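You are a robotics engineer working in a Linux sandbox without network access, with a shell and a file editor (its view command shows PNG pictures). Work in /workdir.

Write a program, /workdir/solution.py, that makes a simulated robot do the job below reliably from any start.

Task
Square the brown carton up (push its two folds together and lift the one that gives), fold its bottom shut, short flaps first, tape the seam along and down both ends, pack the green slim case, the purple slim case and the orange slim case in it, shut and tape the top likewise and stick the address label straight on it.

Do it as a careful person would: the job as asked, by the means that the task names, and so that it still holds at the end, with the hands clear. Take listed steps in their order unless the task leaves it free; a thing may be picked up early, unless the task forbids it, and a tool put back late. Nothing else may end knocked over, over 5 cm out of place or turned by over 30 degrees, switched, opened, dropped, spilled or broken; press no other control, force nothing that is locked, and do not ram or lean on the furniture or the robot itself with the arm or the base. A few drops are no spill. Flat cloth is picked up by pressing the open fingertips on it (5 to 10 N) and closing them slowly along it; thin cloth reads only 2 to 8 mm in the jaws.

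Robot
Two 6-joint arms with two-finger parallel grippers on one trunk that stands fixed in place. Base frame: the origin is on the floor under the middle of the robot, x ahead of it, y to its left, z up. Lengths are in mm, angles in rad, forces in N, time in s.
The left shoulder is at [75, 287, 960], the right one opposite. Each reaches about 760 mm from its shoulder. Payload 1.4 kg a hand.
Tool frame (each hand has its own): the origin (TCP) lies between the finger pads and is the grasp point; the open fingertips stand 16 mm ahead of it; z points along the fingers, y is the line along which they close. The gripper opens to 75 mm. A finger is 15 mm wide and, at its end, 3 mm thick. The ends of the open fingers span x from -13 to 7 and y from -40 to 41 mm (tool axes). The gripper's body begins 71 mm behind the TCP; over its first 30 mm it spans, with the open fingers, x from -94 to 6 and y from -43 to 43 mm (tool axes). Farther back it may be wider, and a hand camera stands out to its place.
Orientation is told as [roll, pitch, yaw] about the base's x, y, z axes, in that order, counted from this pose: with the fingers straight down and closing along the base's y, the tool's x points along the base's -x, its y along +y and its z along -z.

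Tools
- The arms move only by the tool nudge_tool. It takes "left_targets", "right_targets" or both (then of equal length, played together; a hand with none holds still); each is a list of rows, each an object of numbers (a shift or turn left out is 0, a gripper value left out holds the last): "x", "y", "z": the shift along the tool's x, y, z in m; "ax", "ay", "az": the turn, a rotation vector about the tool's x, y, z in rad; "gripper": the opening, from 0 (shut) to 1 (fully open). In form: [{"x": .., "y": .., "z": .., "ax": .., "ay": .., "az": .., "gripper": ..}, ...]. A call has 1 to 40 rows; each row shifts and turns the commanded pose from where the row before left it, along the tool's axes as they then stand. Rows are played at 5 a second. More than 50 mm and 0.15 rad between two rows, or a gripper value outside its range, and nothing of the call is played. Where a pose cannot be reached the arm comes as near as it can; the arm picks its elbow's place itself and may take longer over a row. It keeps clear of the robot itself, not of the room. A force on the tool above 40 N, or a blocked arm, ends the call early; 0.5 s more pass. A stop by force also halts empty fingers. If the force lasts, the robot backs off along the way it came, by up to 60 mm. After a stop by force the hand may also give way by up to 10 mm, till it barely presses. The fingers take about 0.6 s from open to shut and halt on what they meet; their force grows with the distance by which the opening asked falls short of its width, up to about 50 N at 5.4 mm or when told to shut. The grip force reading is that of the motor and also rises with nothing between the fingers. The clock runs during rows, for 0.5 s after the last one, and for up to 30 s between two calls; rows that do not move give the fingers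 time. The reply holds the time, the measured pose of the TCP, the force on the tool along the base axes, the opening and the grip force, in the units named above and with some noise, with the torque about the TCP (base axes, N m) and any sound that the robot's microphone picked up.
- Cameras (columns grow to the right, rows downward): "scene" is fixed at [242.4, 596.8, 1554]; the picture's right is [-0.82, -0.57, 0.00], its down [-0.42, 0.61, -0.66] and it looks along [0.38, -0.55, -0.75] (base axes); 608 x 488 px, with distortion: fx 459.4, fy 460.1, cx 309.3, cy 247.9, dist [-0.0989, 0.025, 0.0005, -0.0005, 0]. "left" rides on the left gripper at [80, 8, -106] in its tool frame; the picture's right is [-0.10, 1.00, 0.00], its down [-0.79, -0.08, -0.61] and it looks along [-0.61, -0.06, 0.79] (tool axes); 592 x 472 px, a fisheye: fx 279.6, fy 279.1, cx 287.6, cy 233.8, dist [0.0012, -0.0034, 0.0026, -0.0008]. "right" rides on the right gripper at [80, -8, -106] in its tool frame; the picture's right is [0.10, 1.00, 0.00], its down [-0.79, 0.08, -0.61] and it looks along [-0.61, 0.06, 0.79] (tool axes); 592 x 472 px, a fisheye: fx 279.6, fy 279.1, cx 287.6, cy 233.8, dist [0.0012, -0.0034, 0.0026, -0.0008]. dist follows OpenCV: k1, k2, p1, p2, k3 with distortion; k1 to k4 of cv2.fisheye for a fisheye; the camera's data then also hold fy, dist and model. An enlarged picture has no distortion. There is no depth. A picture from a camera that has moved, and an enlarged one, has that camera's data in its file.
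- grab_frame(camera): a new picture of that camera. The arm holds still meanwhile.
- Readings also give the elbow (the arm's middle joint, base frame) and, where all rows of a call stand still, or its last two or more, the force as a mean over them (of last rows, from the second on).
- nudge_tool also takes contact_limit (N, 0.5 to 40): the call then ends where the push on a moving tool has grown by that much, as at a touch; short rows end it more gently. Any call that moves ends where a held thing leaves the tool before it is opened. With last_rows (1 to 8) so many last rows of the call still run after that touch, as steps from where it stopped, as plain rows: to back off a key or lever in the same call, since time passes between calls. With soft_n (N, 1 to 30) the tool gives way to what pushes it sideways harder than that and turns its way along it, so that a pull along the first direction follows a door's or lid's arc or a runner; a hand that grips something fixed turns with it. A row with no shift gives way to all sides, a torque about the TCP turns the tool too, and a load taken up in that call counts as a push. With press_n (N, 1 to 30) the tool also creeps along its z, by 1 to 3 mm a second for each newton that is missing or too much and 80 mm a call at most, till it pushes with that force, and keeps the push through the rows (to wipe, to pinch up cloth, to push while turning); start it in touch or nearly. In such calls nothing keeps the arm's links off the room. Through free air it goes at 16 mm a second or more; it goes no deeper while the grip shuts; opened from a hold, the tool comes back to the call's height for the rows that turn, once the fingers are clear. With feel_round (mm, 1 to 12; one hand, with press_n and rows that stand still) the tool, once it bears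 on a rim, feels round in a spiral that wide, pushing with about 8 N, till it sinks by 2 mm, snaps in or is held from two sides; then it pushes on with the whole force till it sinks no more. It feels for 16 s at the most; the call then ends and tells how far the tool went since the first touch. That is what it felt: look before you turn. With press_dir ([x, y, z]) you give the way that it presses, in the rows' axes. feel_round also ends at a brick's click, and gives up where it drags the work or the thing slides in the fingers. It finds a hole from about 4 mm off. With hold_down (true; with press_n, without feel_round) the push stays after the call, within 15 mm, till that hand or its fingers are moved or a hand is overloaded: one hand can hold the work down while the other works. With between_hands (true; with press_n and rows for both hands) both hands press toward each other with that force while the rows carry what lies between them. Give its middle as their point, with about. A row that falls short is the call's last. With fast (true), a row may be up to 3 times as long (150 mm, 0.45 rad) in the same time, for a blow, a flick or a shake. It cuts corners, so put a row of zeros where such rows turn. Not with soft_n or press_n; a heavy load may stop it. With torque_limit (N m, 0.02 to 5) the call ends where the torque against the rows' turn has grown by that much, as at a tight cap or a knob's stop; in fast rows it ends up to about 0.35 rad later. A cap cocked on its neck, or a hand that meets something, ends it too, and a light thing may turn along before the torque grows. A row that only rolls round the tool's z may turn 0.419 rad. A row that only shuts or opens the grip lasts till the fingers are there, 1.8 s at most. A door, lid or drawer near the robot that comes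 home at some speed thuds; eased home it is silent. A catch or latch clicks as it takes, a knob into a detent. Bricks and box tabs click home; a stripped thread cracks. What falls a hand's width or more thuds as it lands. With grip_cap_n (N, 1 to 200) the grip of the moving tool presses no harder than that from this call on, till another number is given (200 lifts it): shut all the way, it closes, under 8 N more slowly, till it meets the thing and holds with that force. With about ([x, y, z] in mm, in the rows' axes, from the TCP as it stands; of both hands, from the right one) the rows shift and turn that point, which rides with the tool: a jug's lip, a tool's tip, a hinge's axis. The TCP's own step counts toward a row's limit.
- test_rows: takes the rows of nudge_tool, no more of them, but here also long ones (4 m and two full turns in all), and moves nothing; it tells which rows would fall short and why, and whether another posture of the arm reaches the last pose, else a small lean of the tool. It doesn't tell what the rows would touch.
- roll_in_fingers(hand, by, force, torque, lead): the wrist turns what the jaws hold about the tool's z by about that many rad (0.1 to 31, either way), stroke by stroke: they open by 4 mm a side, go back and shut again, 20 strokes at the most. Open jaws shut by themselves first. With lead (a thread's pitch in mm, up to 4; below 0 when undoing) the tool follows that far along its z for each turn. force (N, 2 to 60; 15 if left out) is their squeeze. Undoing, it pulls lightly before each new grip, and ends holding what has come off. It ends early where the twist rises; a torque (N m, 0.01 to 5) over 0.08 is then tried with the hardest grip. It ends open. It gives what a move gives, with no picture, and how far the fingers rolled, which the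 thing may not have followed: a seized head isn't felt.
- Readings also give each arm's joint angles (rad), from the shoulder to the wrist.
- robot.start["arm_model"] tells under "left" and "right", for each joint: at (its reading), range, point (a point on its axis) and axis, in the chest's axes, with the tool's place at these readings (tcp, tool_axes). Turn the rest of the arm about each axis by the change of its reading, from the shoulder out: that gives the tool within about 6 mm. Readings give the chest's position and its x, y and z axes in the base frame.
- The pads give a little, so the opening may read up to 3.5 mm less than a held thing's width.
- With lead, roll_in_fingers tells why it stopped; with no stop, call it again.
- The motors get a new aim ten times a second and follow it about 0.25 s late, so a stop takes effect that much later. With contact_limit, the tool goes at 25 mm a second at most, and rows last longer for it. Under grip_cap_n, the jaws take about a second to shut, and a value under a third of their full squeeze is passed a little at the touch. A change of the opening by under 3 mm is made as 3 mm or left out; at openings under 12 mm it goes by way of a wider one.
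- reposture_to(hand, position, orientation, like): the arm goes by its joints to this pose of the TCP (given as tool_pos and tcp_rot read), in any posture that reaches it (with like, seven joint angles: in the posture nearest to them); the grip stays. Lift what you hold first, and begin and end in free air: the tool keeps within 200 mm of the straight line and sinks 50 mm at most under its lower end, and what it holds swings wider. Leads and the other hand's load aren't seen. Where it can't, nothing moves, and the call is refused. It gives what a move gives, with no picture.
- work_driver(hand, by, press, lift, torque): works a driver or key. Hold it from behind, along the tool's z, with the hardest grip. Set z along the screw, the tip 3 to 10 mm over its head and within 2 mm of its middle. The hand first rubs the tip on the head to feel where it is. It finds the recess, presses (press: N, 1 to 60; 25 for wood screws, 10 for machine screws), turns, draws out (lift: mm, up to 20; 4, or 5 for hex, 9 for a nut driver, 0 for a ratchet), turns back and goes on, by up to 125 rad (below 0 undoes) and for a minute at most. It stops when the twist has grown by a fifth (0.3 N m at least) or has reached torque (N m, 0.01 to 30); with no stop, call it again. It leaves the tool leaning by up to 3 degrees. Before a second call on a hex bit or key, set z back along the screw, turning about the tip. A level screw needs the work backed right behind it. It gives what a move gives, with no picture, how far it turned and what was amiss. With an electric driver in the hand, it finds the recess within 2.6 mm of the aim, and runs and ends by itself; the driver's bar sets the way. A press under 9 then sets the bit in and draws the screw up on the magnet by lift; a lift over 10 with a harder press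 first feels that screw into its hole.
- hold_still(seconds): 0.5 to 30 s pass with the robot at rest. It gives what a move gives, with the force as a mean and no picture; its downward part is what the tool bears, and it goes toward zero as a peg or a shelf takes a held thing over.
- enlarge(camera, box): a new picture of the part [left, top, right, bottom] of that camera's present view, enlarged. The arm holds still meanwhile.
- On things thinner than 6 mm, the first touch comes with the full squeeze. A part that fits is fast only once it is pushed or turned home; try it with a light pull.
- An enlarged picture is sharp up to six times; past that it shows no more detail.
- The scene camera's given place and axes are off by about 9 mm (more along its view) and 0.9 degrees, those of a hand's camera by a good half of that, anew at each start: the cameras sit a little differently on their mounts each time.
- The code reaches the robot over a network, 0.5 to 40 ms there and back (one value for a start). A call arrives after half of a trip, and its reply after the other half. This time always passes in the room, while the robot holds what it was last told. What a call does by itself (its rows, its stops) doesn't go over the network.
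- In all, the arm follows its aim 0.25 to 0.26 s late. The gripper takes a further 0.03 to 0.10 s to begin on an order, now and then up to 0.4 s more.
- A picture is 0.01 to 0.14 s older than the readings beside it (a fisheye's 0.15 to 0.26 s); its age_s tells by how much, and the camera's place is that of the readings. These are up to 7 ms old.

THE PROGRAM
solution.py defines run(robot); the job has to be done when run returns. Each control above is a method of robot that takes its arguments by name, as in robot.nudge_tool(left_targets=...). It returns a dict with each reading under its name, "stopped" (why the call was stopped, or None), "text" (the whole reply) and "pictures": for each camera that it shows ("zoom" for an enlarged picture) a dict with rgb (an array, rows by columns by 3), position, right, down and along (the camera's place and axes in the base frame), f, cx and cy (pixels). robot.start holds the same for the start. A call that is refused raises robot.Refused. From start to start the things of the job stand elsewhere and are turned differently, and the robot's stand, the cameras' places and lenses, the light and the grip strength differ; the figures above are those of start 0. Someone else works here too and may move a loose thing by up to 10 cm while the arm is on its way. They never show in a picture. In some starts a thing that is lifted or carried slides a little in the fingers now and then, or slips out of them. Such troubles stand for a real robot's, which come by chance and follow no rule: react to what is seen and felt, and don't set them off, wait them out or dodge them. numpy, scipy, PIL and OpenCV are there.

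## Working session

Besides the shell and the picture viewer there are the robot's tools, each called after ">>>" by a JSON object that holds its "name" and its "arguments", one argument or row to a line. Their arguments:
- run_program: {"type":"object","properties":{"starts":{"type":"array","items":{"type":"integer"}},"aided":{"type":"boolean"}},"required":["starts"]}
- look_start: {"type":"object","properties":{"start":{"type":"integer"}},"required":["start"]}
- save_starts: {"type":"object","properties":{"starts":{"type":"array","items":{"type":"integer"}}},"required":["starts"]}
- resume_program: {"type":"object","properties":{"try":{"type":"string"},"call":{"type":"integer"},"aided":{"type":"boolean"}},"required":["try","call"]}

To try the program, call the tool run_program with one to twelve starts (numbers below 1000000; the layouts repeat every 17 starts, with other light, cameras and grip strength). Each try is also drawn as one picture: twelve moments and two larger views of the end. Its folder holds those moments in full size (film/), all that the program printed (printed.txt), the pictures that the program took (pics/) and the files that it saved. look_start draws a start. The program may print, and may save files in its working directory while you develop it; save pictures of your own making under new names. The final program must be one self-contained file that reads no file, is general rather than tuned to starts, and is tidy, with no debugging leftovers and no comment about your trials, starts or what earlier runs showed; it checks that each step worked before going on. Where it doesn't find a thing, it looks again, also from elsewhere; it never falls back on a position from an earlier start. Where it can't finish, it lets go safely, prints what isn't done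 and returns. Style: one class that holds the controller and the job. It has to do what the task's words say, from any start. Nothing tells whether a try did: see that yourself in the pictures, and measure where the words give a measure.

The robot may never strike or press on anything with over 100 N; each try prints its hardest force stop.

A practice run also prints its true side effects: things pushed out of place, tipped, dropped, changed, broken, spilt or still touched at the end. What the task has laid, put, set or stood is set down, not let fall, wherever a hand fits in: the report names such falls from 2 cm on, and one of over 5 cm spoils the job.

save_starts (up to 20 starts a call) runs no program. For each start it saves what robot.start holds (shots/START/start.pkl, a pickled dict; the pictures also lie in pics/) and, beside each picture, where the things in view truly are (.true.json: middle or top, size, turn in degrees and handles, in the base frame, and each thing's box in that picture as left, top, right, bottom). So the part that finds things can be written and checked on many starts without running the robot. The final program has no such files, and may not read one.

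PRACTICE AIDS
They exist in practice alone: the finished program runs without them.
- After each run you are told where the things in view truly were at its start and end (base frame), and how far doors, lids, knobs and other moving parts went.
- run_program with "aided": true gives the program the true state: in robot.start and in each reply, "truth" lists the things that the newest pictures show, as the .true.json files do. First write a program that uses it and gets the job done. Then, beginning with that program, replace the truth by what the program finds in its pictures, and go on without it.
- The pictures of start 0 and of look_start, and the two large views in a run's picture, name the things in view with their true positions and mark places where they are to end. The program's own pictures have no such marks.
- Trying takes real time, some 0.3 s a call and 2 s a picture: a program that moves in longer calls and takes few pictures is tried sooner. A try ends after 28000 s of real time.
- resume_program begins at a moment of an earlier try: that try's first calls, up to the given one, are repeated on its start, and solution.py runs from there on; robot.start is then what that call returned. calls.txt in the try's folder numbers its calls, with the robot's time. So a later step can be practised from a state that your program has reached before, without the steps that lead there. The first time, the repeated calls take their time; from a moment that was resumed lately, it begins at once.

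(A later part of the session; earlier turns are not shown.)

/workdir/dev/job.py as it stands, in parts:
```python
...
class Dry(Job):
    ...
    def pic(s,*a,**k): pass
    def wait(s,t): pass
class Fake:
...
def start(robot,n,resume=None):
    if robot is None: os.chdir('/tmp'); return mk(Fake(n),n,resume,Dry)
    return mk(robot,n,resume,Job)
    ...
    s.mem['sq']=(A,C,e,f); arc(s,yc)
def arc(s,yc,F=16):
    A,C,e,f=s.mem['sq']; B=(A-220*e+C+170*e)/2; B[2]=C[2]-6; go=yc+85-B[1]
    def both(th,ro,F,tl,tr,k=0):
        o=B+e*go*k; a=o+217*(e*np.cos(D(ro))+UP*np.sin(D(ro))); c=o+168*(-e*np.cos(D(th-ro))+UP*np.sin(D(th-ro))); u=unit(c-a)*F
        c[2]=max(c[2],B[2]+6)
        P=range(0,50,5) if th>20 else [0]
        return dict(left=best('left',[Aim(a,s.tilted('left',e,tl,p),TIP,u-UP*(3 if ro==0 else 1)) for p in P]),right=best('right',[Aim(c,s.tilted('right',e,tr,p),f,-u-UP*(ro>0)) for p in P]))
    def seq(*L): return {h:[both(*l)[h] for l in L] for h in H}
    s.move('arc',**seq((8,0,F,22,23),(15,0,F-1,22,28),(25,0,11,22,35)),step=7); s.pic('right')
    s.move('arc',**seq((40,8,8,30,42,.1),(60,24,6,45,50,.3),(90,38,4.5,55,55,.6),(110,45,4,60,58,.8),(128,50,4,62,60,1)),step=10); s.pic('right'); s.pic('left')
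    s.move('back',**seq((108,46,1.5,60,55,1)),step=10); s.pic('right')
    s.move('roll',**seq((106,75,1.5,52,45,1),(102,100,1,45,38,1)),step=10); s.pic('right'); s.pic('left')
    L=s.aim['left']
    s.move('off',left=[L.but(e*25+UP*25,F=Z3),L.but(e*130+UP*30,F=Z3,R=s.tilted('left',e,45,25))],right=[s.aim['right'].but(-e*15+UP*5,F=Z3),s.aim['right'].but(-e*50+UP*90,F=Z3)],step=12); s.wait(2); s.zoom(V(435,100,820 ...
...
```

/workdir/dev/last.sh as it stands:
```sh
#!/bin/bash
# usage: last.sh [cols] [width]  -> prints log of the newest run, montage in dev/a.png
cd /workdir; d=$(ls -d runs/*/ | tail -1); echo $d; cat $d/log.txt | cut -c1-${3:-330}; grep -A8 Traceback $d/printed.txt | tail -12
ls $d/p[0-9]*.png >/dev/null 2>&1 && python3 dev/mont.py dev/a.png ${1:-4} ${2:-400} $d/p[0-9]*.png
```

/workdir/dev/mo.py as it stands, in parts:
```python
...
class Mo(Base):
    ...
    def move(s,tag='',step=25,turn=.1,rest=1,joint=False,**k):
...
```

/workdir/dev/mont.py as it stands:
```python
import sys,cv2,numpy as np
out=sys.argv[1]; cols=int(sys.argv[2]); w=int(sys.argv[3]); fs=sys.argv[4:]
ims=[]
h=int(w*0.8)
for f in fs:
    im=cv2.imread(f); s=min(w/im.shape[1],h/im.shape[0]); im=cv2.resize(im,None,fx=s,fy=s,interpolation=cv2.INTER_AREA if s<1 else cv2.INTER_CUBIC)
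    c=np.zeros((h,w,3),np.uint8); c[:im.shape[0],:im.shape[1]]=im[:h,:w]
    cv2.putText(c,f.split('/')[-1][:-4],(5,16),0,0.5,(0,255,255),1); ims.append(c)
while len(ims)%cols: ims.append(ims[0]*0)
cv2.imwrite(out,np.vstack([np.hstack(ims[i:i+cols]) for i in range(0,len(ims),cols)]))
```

>>> {"name": "resume_program", "arguments": {
  "try": "037_start4",
  "call": 13,
  "aided": true
}}

```text
start 4: the program ran to its end; ended at 40 s after 14 calls; force stops 0; side effects: none; picture: runs/039_start4/film.png
truly, at the start (base frame, mm): brown carton middle [435.0, 235.0, 742.0], turned -90.0 degrees; green slim case middle [317.0, -175.0, 759.0], turned -90.0 degrees; brown carton inside top [390.0, 235.0, 828.0], turned -90.0 degrees; purple slim case middle [401.0, -175.0, 759.0], turned -90.0 degrees; orange slim case middle [485.0, -175.0, 759.0], turned -90.0 degrees; address label middle [605.0, -180.0, 815.0], turned -90.0 degrees; brown carton right bottom flap middle [345.0, 40.0, 745.0], turned to -0.0 degrees (shut 90.0, open 0.0); brown carton back bottom flap middle [341.0, 65.0, 752.0], turned to 0.0 degrees (shut 90.0, open 0.0); brown carton back wall middle [435.0, 65.0, 752.0], turned to 178.0 degrees (shut 90.0, open 0.0); brown carton front bottom flap middle [341.0, 235.0, 742.0], turned to 0.0 degrees (shut 90.0, open 0.0); brown carton left bottom flap middle [345.0, 260.0, 749.0], turned to 0.0 degrees (shut 90.0, open 0.0); brown carton back top flap middle [529.0, 65.0, 752.0], turned to 0.0 degrees (shut 90.0, open 0.0); brown carton left wall middle [435.0, 260.0, 749.0], turned to 2.0 degrees (shut 90.0, open 0.0); label feeder middle [631.0, -180.0, 777.0], turned -90.0 degrees; brown carton front top flap middle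 [529.0, 235.0, 742.0], turned to 0.0 degrees (shut 90.0, open 0.0); brown carton left top flap middle [525.0, 260.0, 749.0], turned to 0.0 degrees (shut 90.0, open 0.0)
truly, at the end (base frame, mm): brown carton middle [439.0, 248.0, 833.0], turned -90.0 degrees; green slim case middle [317.0, -175.0, 759.0], turned -90.0 degrees; brown carton inside top [395.0, 176.0, 882.0], turned -90.0 degrees; purple slim case middle [401.0, -175.0, 759.0], turned -90.0 degrees; orange slim case middle [485.0, -175.0, 759.0], turned -90.0 degrees; address label middle [605.0, -180.0, 815.0], turned -90.0 degrees; brown carton left wall middle [439.0, 223.0, 927.0], turned to 55.7 degrees (shut 90.0, open 0.0); brown carton left bottom flap middle [349.0, 222.0, 927.0], turned to 0.0 degrees (shut 90.0, open 0.0); brown carton left top flap middle [529.0, 223.0, 927.0], turned to 0.0 degrees (shut 90.0, open 0.0); brown carton back wall middle [440.0, 74.0, 836.0], turned to 124.3 degrees (shut 90.0, open 0.0); brown carton back bottom flap middle [346.0, 74.0, 836.0], turned to -0.0 degrees (shut 90.0, open 0.0); brown carton back top flap middle [534.0, 75.0, 836.0], turned to 0.0 degrees (shut 90.0, open 0.0); brown carton front bottom flap middle [345.0, 247.0, 833.0], turned to 0.0 degrees (shut 90.0, open 0.0); brown carton front top flap middle [533.0, 248.0, 833.0], turned to 0.0 degrees (shut 90.0, open 0.0); brown carton right wall middle [440.0, 99.0, 742.0], turned to 55.7 degrees (shut 90.0, open 0.0); brown carton right bottom flap middle [350.0, 99.0, 742.0], turned to 0.0 degrees (shut 90.0, open 0.0)
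truly, parts that move: brown carton right bottom flap turns from 90 (shut) to 0 (open) degrees: -0 at the start, -0 to -0 on the way, 0 at the end; brown carton back bottom flap turns from 90 (shut) to 0 (open) degrees: 0 at the start, 0 to 0 on the way, -0 at the end; brown carton back wall turns from 90 (shut) to 0 (open) degrees: 178 at the start, 47.4 to 178 on the way, 124.3 at the end; brown carton front bottom flap turns from 90 (shut) to 0 (open) degrees: 0 at the start, 0 to 0 on the way, 0 at the end; brown carton left bottom flap turns from 90 (shut) to 0 (open) degrees: 0 at the start, 0 to 0 on the way, 0 at the end; brown carton back top flap turns from 90 (shut) to 0 (open) degrees: 0 at the start, 0 to 0 on the way, 0 at the end; brown carton left wall turns from 90 (shut) to 0 (open) degrees: 2 at the start, 2 to 132.6 on the way, 55.7 at the end; brown carton front top flap turns from 90 (shut) to 0 (open) degrees: 0 at the start, 0 to 0 on the way, 0 at the end
```

```bash
cd /workdir; dev/last.sh 4 320 | grep -v ' T $' | tail -n +5
```

```text
#16 t=26.6 arc l p[437. 310.5 899.4] e[ -4.6 -4. -10.5] r[-0.2 2.2 -0.9] F[ 5 6 -2] g0.0
#16 t=26.6 arc r p[438.2 145.2 917.7] e[-3.4 5.1 9.8] r[ 1.3 -1.  0.4] F[-6 -6 2] g18.9
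#17 T brown carton:[438, 229, 818] y-87 t44 | left wall:132
#18 T brown carton:[438, 229, 818] y-87 t44 | left wall:133
#19 t=28.5 back l p[442.9 327.2 897.9] e[ 1.3 1.5 -1.8] r[ 0.8 -0.1 -0.7] F[-5 -3 1] g0.0
#19 t=28.5 back r p[446.1 99.7 908.1] e[ 4.5 3.6 16.1] r[ 2.6 -1.5 0.4] F[6 1 3] g19.2
#20 T brown carton:[437, 239, 807] y-87 t37 | left wall:109
#21 t=33.5 roll l p[442.1 140.4 952.8] e[ 0.5 3.1 -4.5] r[1.1 0. 0.2] F[-6 1 -1] g0.0
#21 t=33.5 roll r p[442.7  8.3 755.8] e[1.1 1.2 6.2] r[ 0.5 -0.4 0.4] F[-8 -3 4] g18.9
#22 T brown carton:[439, 161, 852] y90 t103 | left wall:103
#23 T brown carton:[439, 161, 852] y90 t103 | left wall:103
#24 t=36.9 off l p[442.2 268. 984.2] e[ 0.6 0.7 -3.1] r[ 0.3 0.7 -0.3] F[5 2 1] g0.0
#24 t=36.9 off r p[437.3 -43.1 834.5] e[-4.3 -0.2 -5.1] r[0.1 1. 0.5] F[ 0 0 -2] g18.9
#25 t=39.4 wait l p[442.3 268. 984.3] e[ 0.6 0.6 -3. ] r[ 0.2 0.5 -0.4] F[7 2 2] g0.0
#25 t=39.4 wait r p[437.6 -43.4 834.9] e[-4. -0.5 -4.7] r[0.1 0.8 0.6] F[-1 1 -3] g18.9
#26 T brown carton:[439, 248, 833] y-90 t56 | left wall:56
#27 T brown carton:[439, 248, 833] y-90 t56 | left wall:56
```

View /workdir/dev/a.png

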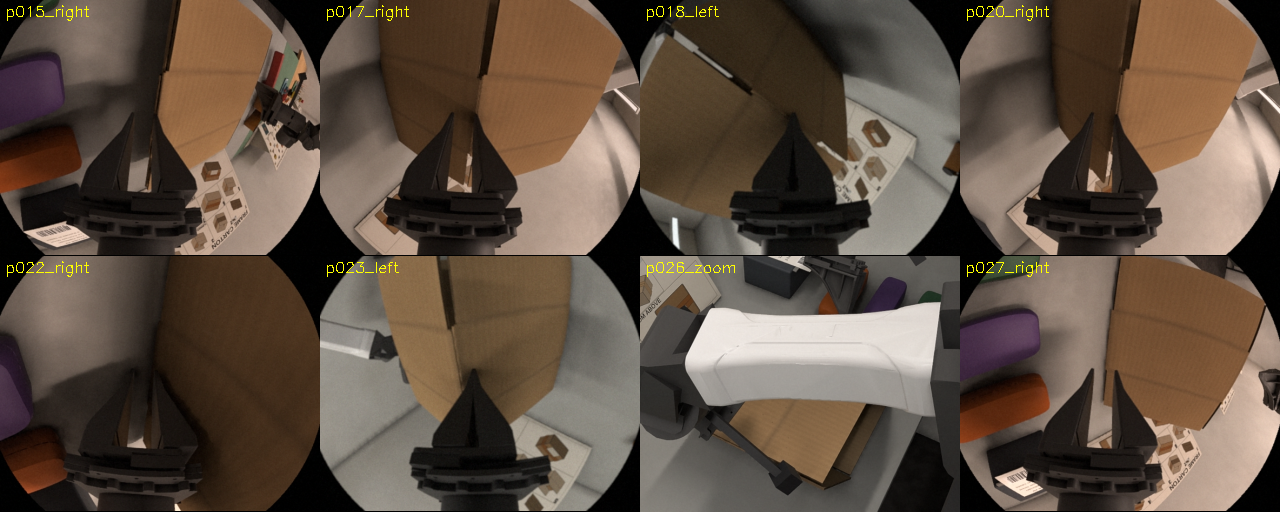

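```bash
cd /workdir; python3 - <<'E'
s=open('dev/job.py').read()
s=s.replace("def arc(s,yc,F=16):","def arc(s,yc,F=16,skip=0,hold=0):")
s=s.replace("    s.move('arc',**seq((8,0,F","    if not skip: s.move('arc',**seq((8,0,F").replace("    s.move('arc',**seq((40,8","    if not skip: s.move('arc',**seq((40,8")
s=s.replace("    s.move('back',**seq((108","    if hold: s.wait(hold)\n    s.move('back',**seq((108")
open('dev/job.py','w').write(s)
E
cat > solution.py <<'E'
import sys; sys.path.insert(0,'/workdir/dev')
from job import *
def run(robot):
    b=start(robot,4,('039_start4',18)); b.quiet=True
    arc(b,90,skip=1,hold=20); b.quiet=False
    for i in range(3): b.pic('right'); b.quiet=True; b.wait(8); b.quiet=False
E
```

```text
(no output)
```

>>> {"name": "resume_program", "arguments": {
  "try": "039_start4",
  "call": 18,
  "aided": true
}}

```text
start 4: the program ran to its end; ended at 86 s after 16 calls; force stops 0; side effects: none; picture: runs/040_start4/film.png
truly, at the start (base frame, mm): brown carton middle [435.0, 235.0, 742.0], turned -90.0 degrees; green slim case middle [317.0, -175.0, 759.0], turned -90.0 degrees; brown carton inside top [390.0, 235.0, 828.0], turned -90.0 degrees; purple slim case middle [401.0, -175.0, 759.0], turned -90.0 degrees; orange slim case middle [485.0, -175.0, 759.0], turned -90.0 degrees; address label middle [605.0, -180.0, 815.0], turned -90.0 degrees; brown carton right bottom flap middle [345.0, 40.0, 745.0], turned to -0.0 degrees (shut 90.0, open 0.0); brown carton back bottom flap middle [341.0, 65.0, 752.0], turned to 0.0 degrees (shut 90.0, open 0.0); brown carton back wall middle [435.0, 65.0, 752.0], turned to 178.0 degrees (shut 90.0, open 0.0); brown carton front bottom flap middle [341.0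, 235.0, 742.0], turned to 0.0 degrees (shut 90.0, open 0.0); brown carton left bottom flap middle [345.0, 260.0, 749.0], turned to 0.0 degrees (shut 90.0, open 0.0); brown carton back top flap middle [529.0, 65.0, 752.0], turned to 0.0 degrees (shut 90.0, open 0.0); brown carton left wall middle [435.0, 260.0, 749.0], turned to 2.0 degrees (shut 90.0, open 0.0); label feeder middle [631.0, -180.0, 777.0], turned -90.0 degrees; brown carton front top flap middle [529.0, 235.0, 742.0], turned to 0.0 degrees (shut 90.0, open 0.0); brown carton left top flap middle [525.0, 260.0, 749.0], turned to 0.0 degrees (shut 90.0, open 0.0)
truly, at the end (base frame, mm): brown carton middle [442.0, 170.0, 853.0], turned 91.0 degrees; green slim case middle [317.0, -175.0, 759.0], turned -90.0 degrees; purple slim case middle [401.0, -175.0, 759.0], turned -90.0 degrees; orange slim case middle [485.0, -175.0, 759.0], turned -90.0 degrees; address label middle [605.0, -180.0, 815.0], turned -90.0 degrees; brown carton back wall middle [446.0, -4.0, 853.0], turned to 87.4 degrees (shut 90.0, open 0.0); brown carton back bottom flap middle [352.0, -6.0, 853.0], turned to 0.0 degrees (shut 90.0, open 0.0); brown carton back top flap middle [540.0, -1.0, 853.0], turned to 0.0 degrees (shut 90.0, open 0.0); brown carton left wall middle [444.0, 78.0, 965.0], turned to 92.6 degrees (shut 90.0, open 0.0); brown carton front bottom flap middle [348.0, 168.0, 853.0], turned to 0.0 degrees (shut 90.0, open 0.0); brown carton right bottom flap middle [354.0, 86.0, 742.0], turned to 0.1 degrees (shut 90.0, open 0.0); brown carton front top flap middle [535.0, 172.0, 853.0], turned to 0.0 degrees (shut 90.0, open 0.0); brown carton left bottom flap middle [354.0, 76.0, 965.0], turned to 0.0 degrees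 (shut 90.0, open 0.0); brown carton left top flap middle [534.0, 80.0, 965.0], turned to 0.0 degrees (shut 90.0, open 0.0); label feeder middle [631.0, -180.0, 777.0], turned -90.0 degrees; red tape gun middle [469.0, 484.0, 769.0], turned 10.0 degrees
truly, parts that move: brown carton right bottom flap turns from 90 (shut) to 0 (open) degrees: -0 at the start, -0 to 0.1 on the way, 0.1 at the end; brown carton back bottom flap turns from 90 (shut) to 0 (open) degrees: 0 at the start, 0 to 0 on the way, 0 at the end; brown carton back wall turns from 90 (shut) to 0 (open) degrees: 178 at the start, 45.7 to 178 on the way, 87.4 at the end; brown carton front bottom flap turns from 90 (shut) to 0 (open) degrees: 0 at the start, 0 to 0 on the way, 0 at the end; brown carton left bottom flap turns from 90 (shut) to 0 (open) degrees: 0 at the start, 0 to 0 on the way, 0 at the end; brown carton back top flap turns from 90 (shut) to 0 (open) degrees: 0 at the start, 0 to 0 on the way, 0 at the end; brown carton left wall turns from 90 (shut) to 0 (open) degrees: 2 at the start, 2 to 134.3 on the way, 92.6 at the end; brown carton front top flap turns from 90 (shut) to 0 (open) degrees: 0 at the start, 0 to 0 on the way, 0 at the end
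```

```bash
cd /workdir; dev/last.sh 4 320 | grep -v ' T $'; python3 - <<'E'
import pickle
for run in ('026_start4','017_start4','038_start4','039_start4','040_start4'):
    o=[]
    for e in pickle.load(open(f'runs/{run}/hist.pkl','rb')):
        T=e.get('truth') or {t['name']:t for t in e['r'].get('truth') or []}
        t=T.get('brown carton left wall')
        if t and t['now']>3 and (not o or o[-1][1]!=round(t['now'])): o.append((e['r']['clock'],round(t['now'])))
    print(run,o)
E
```

```text
runs/040_start4/
#29 T brown carton:[442, 170, 853] y91 t93 | left wall:93
#31 T brown carton:[442, 170, 853] y91 t93 | left wall:93
#33 T brown carton:[442, 170, 853] y91 t93 | left wall:93
026_start4 [(18.4, 23), (22.9, 73), (25.3, 95), (26.5, 96), (33.4, 135), (37.8, 124), (39.2, 99), (42.7, 98)]
017_start4 [(28.7, 5), (29.9, 7), (31.1, 9), (32.5, 14), (34.6, 12), (36.2, 13), (38.0, 33), (39.8, 55), (41.6, 72), (43.5, 87), (49.0, 88), (50.9, 69), (52.5, 59), (54.2, 57), (55.8, 50), (57.4, 44), (59.2, 35), (60.5, 33), (61.7, 32)]
038_start4 [(20.5, 19), (23.1, 43), (28.4, 51), (32.2, 95), (36.1, 135), (40.8, 94), (42.4, 70), (45.0, 68)]
039_start4 [(20.5, 19), (26.6, 132), (26.6, 133), (28.5, 109), (33.5, 103), (36.9, 56)]
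040_start4 [(20.5, 19), (26.6, 132), (26.6, 133), (47.2, 134), (49.0, 110), (54.0, 109), (57.3, 93)]
```

```bash
cd /workdir; ls; ls dev; wc -l dev/*.py
```

```text
dev
pics
runs
shots
solution.py
start0
__pycache__
a.png
base.py
fitk.py
job.py
kin.py
kin0.py
last.sh
lay.py
m0.png
m1.png
m2.png
mo.py
mont.py
rect.py
s1.py
s2.py
tab.py
  179 dev/base.py
   13 dev/fitk.py
   77 dev/job.py
   70 dev/kin.py
   14 dev/kin0.py
   25 dev/lay.py
   87 dev/mo.py
   10 dev/mont.py
   18 dev/rect.py
   17 dev/s1.py
   15 dev/s2.py
   18 dev/tab.py
  543 total
```

```bash
cd /workdir; cat dev/kin.py dev/base.py
```

```text
import numpy as np
from scipy.spatial.transform import Rotation as Ro
PI=np.pi
R0=np.diag([-1.,1,-1])
LO=np.array([-2.583,-1.536,0.035,-1.536,0.035,-2.059]);HI=np.array([3.019,2.059,3.054,1.536,3.107,2.059])
SG={'left':1,'right':-1}
def rot(axis,a):
    axis=np.asarray(axis,float); return Ro.from_rotvec(axis/np.linalg.norm(axis)*a).as_matrix()
def Rx(a): return rot([1,0,0],a)
def Ry(a): return rot([0,1,0],a)
def Rz(a): return rot([0,0,1],a)
def rv(R): return Ro.from_matrix(R).as_rotvec()
def rpy2R(r): return Ro.from_euler('xyz',r).as_matrix()@R0
def R2rpy(R): return Ro.from_matrix(R@R0).as_euler('xyz')
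def unit(v): v=np.asarray(v,float); return v/np.linalg.norm(v)
def frame(z,y=None,x=None):
    z=unit(z)
    if y is not None:
        y=unit(np.asarray(y,float)-z*np.dot(y,z)); x=np.cross(y,z)
    else:
        x=unit(np.asarray(x,float)-z*np.dot(x,z)); y=np.cross(z,x)
    return np.c_[x,y,z]
def chain(h,q):
    s=SG[h]; b=np.array([60,300*s,960.])
    A=Rz(-s*q[0]); p2=b+A@[20,0,0]
    B=A@Ry(q[1]); p3=p2+B@[0,0,264]
    C=B@Ry(q[2]); p4=p3+C@[-60,0,245]
    D=C@Ry(q[3]); p5=p4+D@[0,0,74]
    E=D@Rx(-s*(q[4]-PI/2))
    F=E@Rz(-s*q[5])
    p=p5+F@[44,0,166.3]
    return [b,p2,p3,p4,p5,p5],[np.array([0,0,-s]),A[:,1],A[:,1],A[:,1],-s*D[:,0],-s*E[:,2]],p,F
def fk(h,q): return chain(h,q)[2:]
def jac(h,q):
    P,A,p,_=chain(h,q)
    return np.array([np.r_[np.cross(a,(p-o)/1000),a] for o,a in zip(P,A)]).T
def ik(h,p,R):
    """joint angles and margin to limits (rad; reach counted as well)"""
    s=SG[h]; w=np.asarray(p)-R@[44,0,166.3]-[60,300*s,960]
    yaw=np.arctan2(w[1],w[0]); M=Rz(-yaw)@R; z=M[:,2]
    pitch=np.arctan2(z[0],z[2])
    if pitch<-0.5: pitch+=2*PI
    side=-np.arcsin(np.clip(z[1],-1,1))
    N=Rx(-side)@Ry(-pitch)@M; roll=np.arctan2(N[1,0],N[0,0])
    r=np.hypot(w[0],w[1])-20-74*np.sin(pitch); zz=w[2]-74*np.cos(pitch)
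    L=np.hypot(60,245); d=np.hypot(r,zz)
    c=(d*d-264**2-L*L)/(2*264*L)
    e=np.arccos(np.clip(c,-1,1))
    q2=np.arctan2(r,zz)-np.arctan2(L*np.sin(e),264+L*np.cos(e)); q3=e+np.arctan2(60,245)
    q=np.array([-s*yaw,q2,q3,pitch-q2-q3,PI/2-s*side,-s*roll])
    return q,min((q-LO).min(),(HI-q).min(),(264+L-d)/100)
def q6(j): j=list(j); return np.array(j[:2]+j[3:])
if __name__=='__main__':
    import pickle
    for s in (0,3,8):
        d=pickle.load(open(f'/workdir/shots/{s}/start.pkl','rb'))
        for h in SG:
            q=q6(d[h+'_joint angles']); p,R=fk(h,q)
            print(p-d[h+'_tool_pos'],rv(R@rpy2R(d[h+'_tcp_rot']).T),np.abs(ik(h,p,R)[0]-q).max())
    rng=np.random.default_rng(0)
    for h in SG:
        q=np.array([.3,.5,1.4,.6,.7,1.1]); p,R=fk(h,q); print(ik(h,p,R))
        J=jac(h,q)
        for i in range(6):
            dq=np.zeros(6);dq[i]=1e-5;p1,R1=fk(h,q+dq); assert np.allclose(np.r_[(p1-p)/1000,rv(R1@R.T)]/1e-5,J[:,i],atol=1e-3),i
KP=np.array([80,80,80,10,10,10.])
def pushing(h,p,R,F,at=(0,0,0),T=(0,0,0)):
    """commanded pose that makes the tool at (p,R) exert F at tool point at"""
    q,_=ik(h,p,R); F=np.asarray(F,float)
    return fk(h,q+jac(h,q).T@np.r_[F,np.cross(R@np.asarray(at,float)/1000,F)+T]/KP)
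import numpy as np, pickle, os, sys, json, cv2
from kin import *
np.set_printoptions(precision=1,suppress=True,linewidth=170)
H=('left','right')
def V(*a): return np.array(a,float)
D=np.radians
class Base:
    def __init__(s,robot,resume=None):
        s.robot=robot; s.r={}; s.n=0; s.hist=[]; s.lf=open('log.txt','w'); s.truth={}
        s.r.update(robot.start)
        if resume:
            t,c=resume
            for e in pickle.load(open(f'/workdir/runs/{t}/hist.pkl','rb')):
                if e['n']<=c: s.r={**s.r,**e['r']}; s.cmd=dict(e['cmd']); s.hist.append(e)
            s.n=c
        else:
            s.cmd={h:s.pose(h) for h in H}
        s.note_truth(robot.start)
    def note_truth(s,r):
        for t in r.get('truth') or []: s.truth[t['name']]=t
    def log(s,*a): print(*a,file=s.lf,flush=True)
    def pose(s,h): return np.array(s.r[h+'_tool_pos']),rpy2R(s.r[h+'_tcp_rot'])
    def call(s,name,**k):
        r=getattr(s.robot,name)(**k); s.n+=1
        s.r.update({a:b for a,b in r.items() if a not in('pictures',)}); s.note_truth(r)
        s.last=r
        return r
    def record(s,tag=''):
        s.hist.append(dict(n=s.n,tag=tag,cmd=dict(s.cmd),r={a:b for a,b in s.r.items() if a not in('pictures','arm_model')}))
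        pickle.dump(s.hist,open('hist.pkl','wb'))
    def show(s,tag,hands):
        for h in hands:
            p,R=s.pose(h); c,C=s.cmd[h]
            s.log(f"#{s.n} t={s.r['clock']} {tag} {h[0]} p{p} e{p-c} r{np.degrees(rv(R@C.T))} F{np.array(s.r[h+'_force'])} g{s.r[h+'_grip_width']}/{s.r[h+'_grip_force']}")
        for l in s.last['text'].split('\n'):
            if not l.startswith(('clock','stops so','left_','right_','chest','left joints','right joints')): s.log('     >>',l[:260])
    def play(s,tag='',**k):
        """left/right: list of (p,R,grip or None), one per row"""
        paths={h:k.pop(h) for h in H if h in k}; paths={h:v for h,v in paths.items() if v}
        n=max(len(v) for v in paths.values())
        for h in paths: paths[h]=list(paths[h])+[paths[h][-1]]*(n-len(paths[h]))
        for i0 in range(0,n,40):
            args={}
            for h,v in paths.items():
                p,R=s.cmd[h]; rows=[]
                for w in v[i0:i0+40]:
                    d=R.T@(w[0]-p)/1000; a=rv(R.T@w[1])
                    row=dict(zip(('x','y','z','ax','ay','az'),map(float,np.r_[d,a])))
                    if len(w)>2 and w[2] is not None: row['gripper']=float(np.clip(w[2]/75,0,1))
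                    rows.append(row); p,R=w[0],w[1]
                args[h+'_targets']=rows
            r=s.call('nudge_tool',**args,**k)
            free=not(r['stopped'] or 'press_n' in k or 'soft_n' in k)
            for h,v in paths.items():
                w=v[min(i0+40,n)-1]
                s.cmd[h]=(np.array(w[0]),w[1]) if free else s.resync(h,v[i0:i0+40])
            s.record(tag); s.show(tag,paths)
            if r['stopped']: return r
        return r
    def resync(s,h,v):
        p,R=s.pose(h)
        if 'now the measured' in s.last['text']: return p,R
        pts=[s.cmd[h]]+[w[:2] for w in v]; best=(1e9,None)
        for a,b in zip(pts,pts[1:]):
            d=b[0]-a[0]; t=np.clip((p-a[0])@d/max(d@d,1e-9),0,1); c=a[0]+t*d
            if np.linalg.norm(p-c)<best[0]: best=(np.linalg.norm(p-c),(c,a[1]@Ro.from_rotvec(t*rv(a[1].T@b[1])).as_matrix()))
        return best[1] if best[0]<8 else (p,best[1][1])
    def seg(s,a,b,step=30,turn=0.12,n=None):
        d=b[0]-a[0]; w=rv(a[1].T@b[1])
        n=n or max(1,int(np.ceil(max(np.linalg.norm(d)/step,np.linalg.norm(w)/turn))))
        g=b[2] if len(b)>2 else None
        return [(a[0]+d*i/n,a[1]@Ro.from_rotvec(w*i/n).as_matrix(),g) for i in range(1,n+1)]
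    def go(s,tag='',step=30,turn=0.12,rest=1,**k):
        """left/right: waypoint or list of waypoints (p,R[,grip])"""
        W={h:(k.pop(h)) for h in H if h in k}
        W={h:([v] if isinstance(v,tuple) else v) for h,v in W.items()}
        m=max(map(len,W.values())); cur={h:s.cmd[h] for h in W}; P={h:[] for h in W}
        for i in range(m):
            nx={}
            for h,v in W.items():
                w=v[min(i,len(v)-1)]
                nx[h]=(cur[h][0] if w[0] is None else np.array(w[0],float),cur[h][1] if w[1] is None else w[1],w[2] if len(w)>2 else None)
            n=max(len(s.seg(cur[h],nx[h],step,turn)) for h in W)
            for h in W: P[h]+=s.seg(cur[h],nx[h],n=n); cur[h]=nx[h]
        for h in W:
            mg=min(ik(h,w[0],w[1])[1] for w in P[h])
            if mg<0: s.log('   !! margin',h,round(mg,2),np.round(ik(h,*min(P[h],key=lambda w:ik(h,w[0],w[1])[1])[:2])[0],2).tolist())
            P[h]+=[P[h][-1]]*rest
        return s.play(tag,**P,**k)
    def grip(s,h,w,rows=3,**k): return s.play('grip',**{h:[(*s.cmd[h],w)]*rows},**k)
    def by(s,h,d,tag='by',**k): return s.go(tag,**{h:(s.cmd[h][0]+d,None)},**k)
    def jump(s,h,p,R,**k):
        r=s.call('reposture_to',hand=h,position=[float(a) for a in p],orientation=[float(a) for a in R2rpy(R)],**k)
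        s.cmd[h]=(np.array(p,float),R); s.record('jump'); s.show('jump',[h]); return r
    def wait(s,t):
        s.call('hold_still',seconds=t); s.record('wait'); s.show('wait',H)
    def pic(s,cam,name=None,box=None):
        r=s.call('enlarge',camera=cam,box=[int(b) for b in box]) if box is not None else s.call('grab_frame',camera=cam)
        s.record('pic'); p=r['pictures']['zoom' if box is not None else cam]
        nm=f'p{s.n:03d}_{name or cam}'
        cv2.imwrite(nm+'.png',p['rgb'][:,:,::-1]); pickle.dump(dict(p,truth=r.get('truth')),open(nm+'.pkl','wb'))
        if r.get('truth'):
            s.log(f'#{s.n} T',' | '.join(f"{t['name'].replace('brown carton ','').replace(' flap','')}:"+(f"{t['now']:.0f}" if 'now' in t else f"{[int(x) for x in t.get('centre',t.get('top'))]} y{t['yaw']:.0f} t{t.get('tilt')}") for t in r['truth'] if s.keep(t['name'])))
        return p
    def keep(s,n): return 'carton' in n or 'gun' in n
    def zoom(s,p,half,name=None):
        c=s.robot.start['pictures']['scene'] if 'scene' in (s.robot.start.get('pictures') or {}) else s.scene
        u=project(c,[p])[0]; d=(np.asarray(p)-c['position'])@c['along']; w=half*c['f']/d
        x0=np.clip(u[0]-w,0,608-2*w); y0=np.clip(u[1]-w*.8,0,488-1.6*w)
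        return s.pic('scene',name or 'zoom',[max(x0,0),max(y0,0),min(x0+2*w,608),min(y0+1.6*w,488)])
def project(c,P):
    P=np.asarray(P,float)-c['position']; x=P@c['right'];y=P@c['down'];z=P@c['along']
    m=c.get('model')
    if m=='fisheye':
        r=np.hypot(x,y)+1e-9; t=np.arctan2(r,z); k=c['dist']; td=t*(1+k[0]*t**2+k[1]*t**4+k[2]*t**6+k[3]*t**8); x,y=x/r*td,y/r*td
    else:
        x,y=x/z,y/z
        if m:
            k=c['dist']; r2=x*x+y*y; f=1+k[0]*r2+k[1]*r2**2+k[4]*r2**3
            x,y=x*f+2*k[2]*x*y+k[3]*(r2+2*x*x),y*f+k[2]*(r2+2*y*y)+2*k[3]*x*y
    return np.stack([c['f']*x+c['cx'],c.get('fy',c['f'])*y+c['cy']],-1)
def rays(c,U):
    U=np.asarray(U,float).reshape(-1,2); x=(U[:,0]-c['cx'])/c['f']; y=(U[:,1]-c['cy'])/c.get('fy',c['f']); m=c.get('model')
    if m=='fisheye':
        td=np.hypot(x,y)+1e-9; t=td.copy(); k=c['dist']
        for _ in range(6): t=td/(1+k[0]*t**2+k[1]*t**4+k[2]*t**6+k[3]*t**8)
        d=np.c_[x/td*np.sin(t),y/td*np.sin(t),np.cos(t)]
    else:
        if m: x,y=cv2.undistortPoints(np.c_[x,y][:,None],np.eye(3),np.array(c['dist']))[:,0].T
        d=np.c_[x,y,np.ones_like(x)]
    d=d@np.array([c['right'],c['down'],c['along']]); return d/np.linalg.norm(d,axis=1)[:,None]
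def onz(c,U,z):
    d=rays(c,U); return c['position']+d*((z-c['position'][2])/d[:,2])[:,None]
def mk(robot,start,resume=None,cls=Base):
    b=cls(robot,resume); b.scene=pickle.load(open(f'/workdir/shots/{start}/start.pkl','rb'))['pictures']['scene']; return b
def hz(b,h,P,half,name=None):
    """enlarge hand camera round a point"""
    p,R=b.pose(h); s=SG[h]
    c=dict(position=p+R@V(80,8*s,-106),right=R@V(-.1*s,1,0),down=R@V(-.79,-.08*s,-.61),along=R@V(-.61,-.06*s,.79),f=279.6,cx=287.6,cy=233.8,model='fisheye',dist=[0,0,0,0])
    u=project(c,[P])[0]; x0=np.clip(u[0]-half,0,592-2*half); y0=np.clip(u[1]-half*.8,0,472-1.6*half)
    return b.pic(h,name or h+'z',[x0,y0,x0+2*half,y0+1.6*half])
TIP=V(-3,0,16)
def tip(p,R,t=TIP): return (np.array(p,float)-R@t,R)
DB=np.array([.007,.022,.013,.015,.01,.016])
def settle(b,h,p,R,tol=1.5,n=6):
    """bring the read pose onto (p,R)"""
    qd,_=ik(h,p,R)
    for i in range(n):
        pm,Rm=b.pose(h)
        if np.linalg.norm(pm-p)<tol and np.linalg.norm(rv(Rm@R.T))<0.012: break
        q,_=ik(h,pm,Rm); qc,_=ik(h,*b.cmd[h]); e=qd-q; lead=qc-q
        lead=np.where(np.abs(e)<0.0015,lead*0.7,np.where(lead*e>0,lead,np.sign(e)*DB*0.6))
        b.go('settle',**{h:fk(h,qd+lead)},rest=1)
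ROLLER=V(186.5,34.5,0); GCOM=V(75,-15,0)
def gunR(psi,lean):
    m=V(np.cos(psi),np.sin(psi),0); return frame(V(m[1],-m[0],0),x=-V(0,0,1)*np.cos(lean)-m*np.sin(lean))
def gunpose(c,psi,lean,F=(0,0,0),h='left',W=5.):
    R=gunR(psi,lean); p=np.asarray(c,float)-R@ROLLER
    return pushing(h,p,R,np.asarray(F,float)+V(0,0,W),ROLLER,np.cross(R@(GCOM-ROLLER)/1000,V(0,0,W)))
def gun_truth(b):
    t=b.truth['red tape gun']; return np.array(t['centre']),Rz(D(t['yaw']))
def lookat(h,P,cam,up=(0,0,1)):
    """tool pose whose camera at cam looks at P (picture's down toward -up)"""
    s=SG[h]; a=unit(np.asarray(P,float)-cam); d=unit(-(np.asarray(up,float)-a*np.dot(up,a)))
    A=unit(V(-.61,-.06*s,.79)); Dn=V(-.79,-.08*s,-.61); Dn=unit(Dn-A*(Dn@A))
    R=np.c_[np.cross(d,a),d,a]@np.c_[np.cross(Dn,A),Dn,A].T
    return (cam-R@V(80,8*s,-106),R)
def viewpose(h,P,cam,minz=790):
    best=None; a=unit(np.asarray(P,float)-cam)
    for off in (0,-.3,.3,-.6,.6):
      for r in np.arange(-PI,PI,.2):
        p,R=lookat(h,P,cam,rot(a,r)@V(0,0,1)); R=R@Ry(off); p=cam-R@V(80,8*SG[h],-106)
        m=min(ik(h,p,R)[1],.3)-.2*abs(off)-.02*abs(r)+min(0,p[2]-minz)/50
        if best is None or m>best[0]: best=(m,p,R)
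    return best[1:]
def jgo(b,tag='',dq=.1,**k):
    W={h:k.pop(h) for h in H if h in k}; Q={h:(ik(h,*b.cmd[h])[0],ik(h,*w[:2])[0]) for h,w in W.items()}
    n=max(int(np.ceil(np.abs(q1-q0).max()/dq)) for q0,q1 in Q.values())+1
    return b.go(tag,step=49,turn=.149,**{h:[(*fk(h,q0+(q1-q0)*t),W[h][2] if len(W[h])>2 else None) for t in np.linspace(0,1,n+1)[1:]] for h,(q0,q1) in Q.items()},**k)
```

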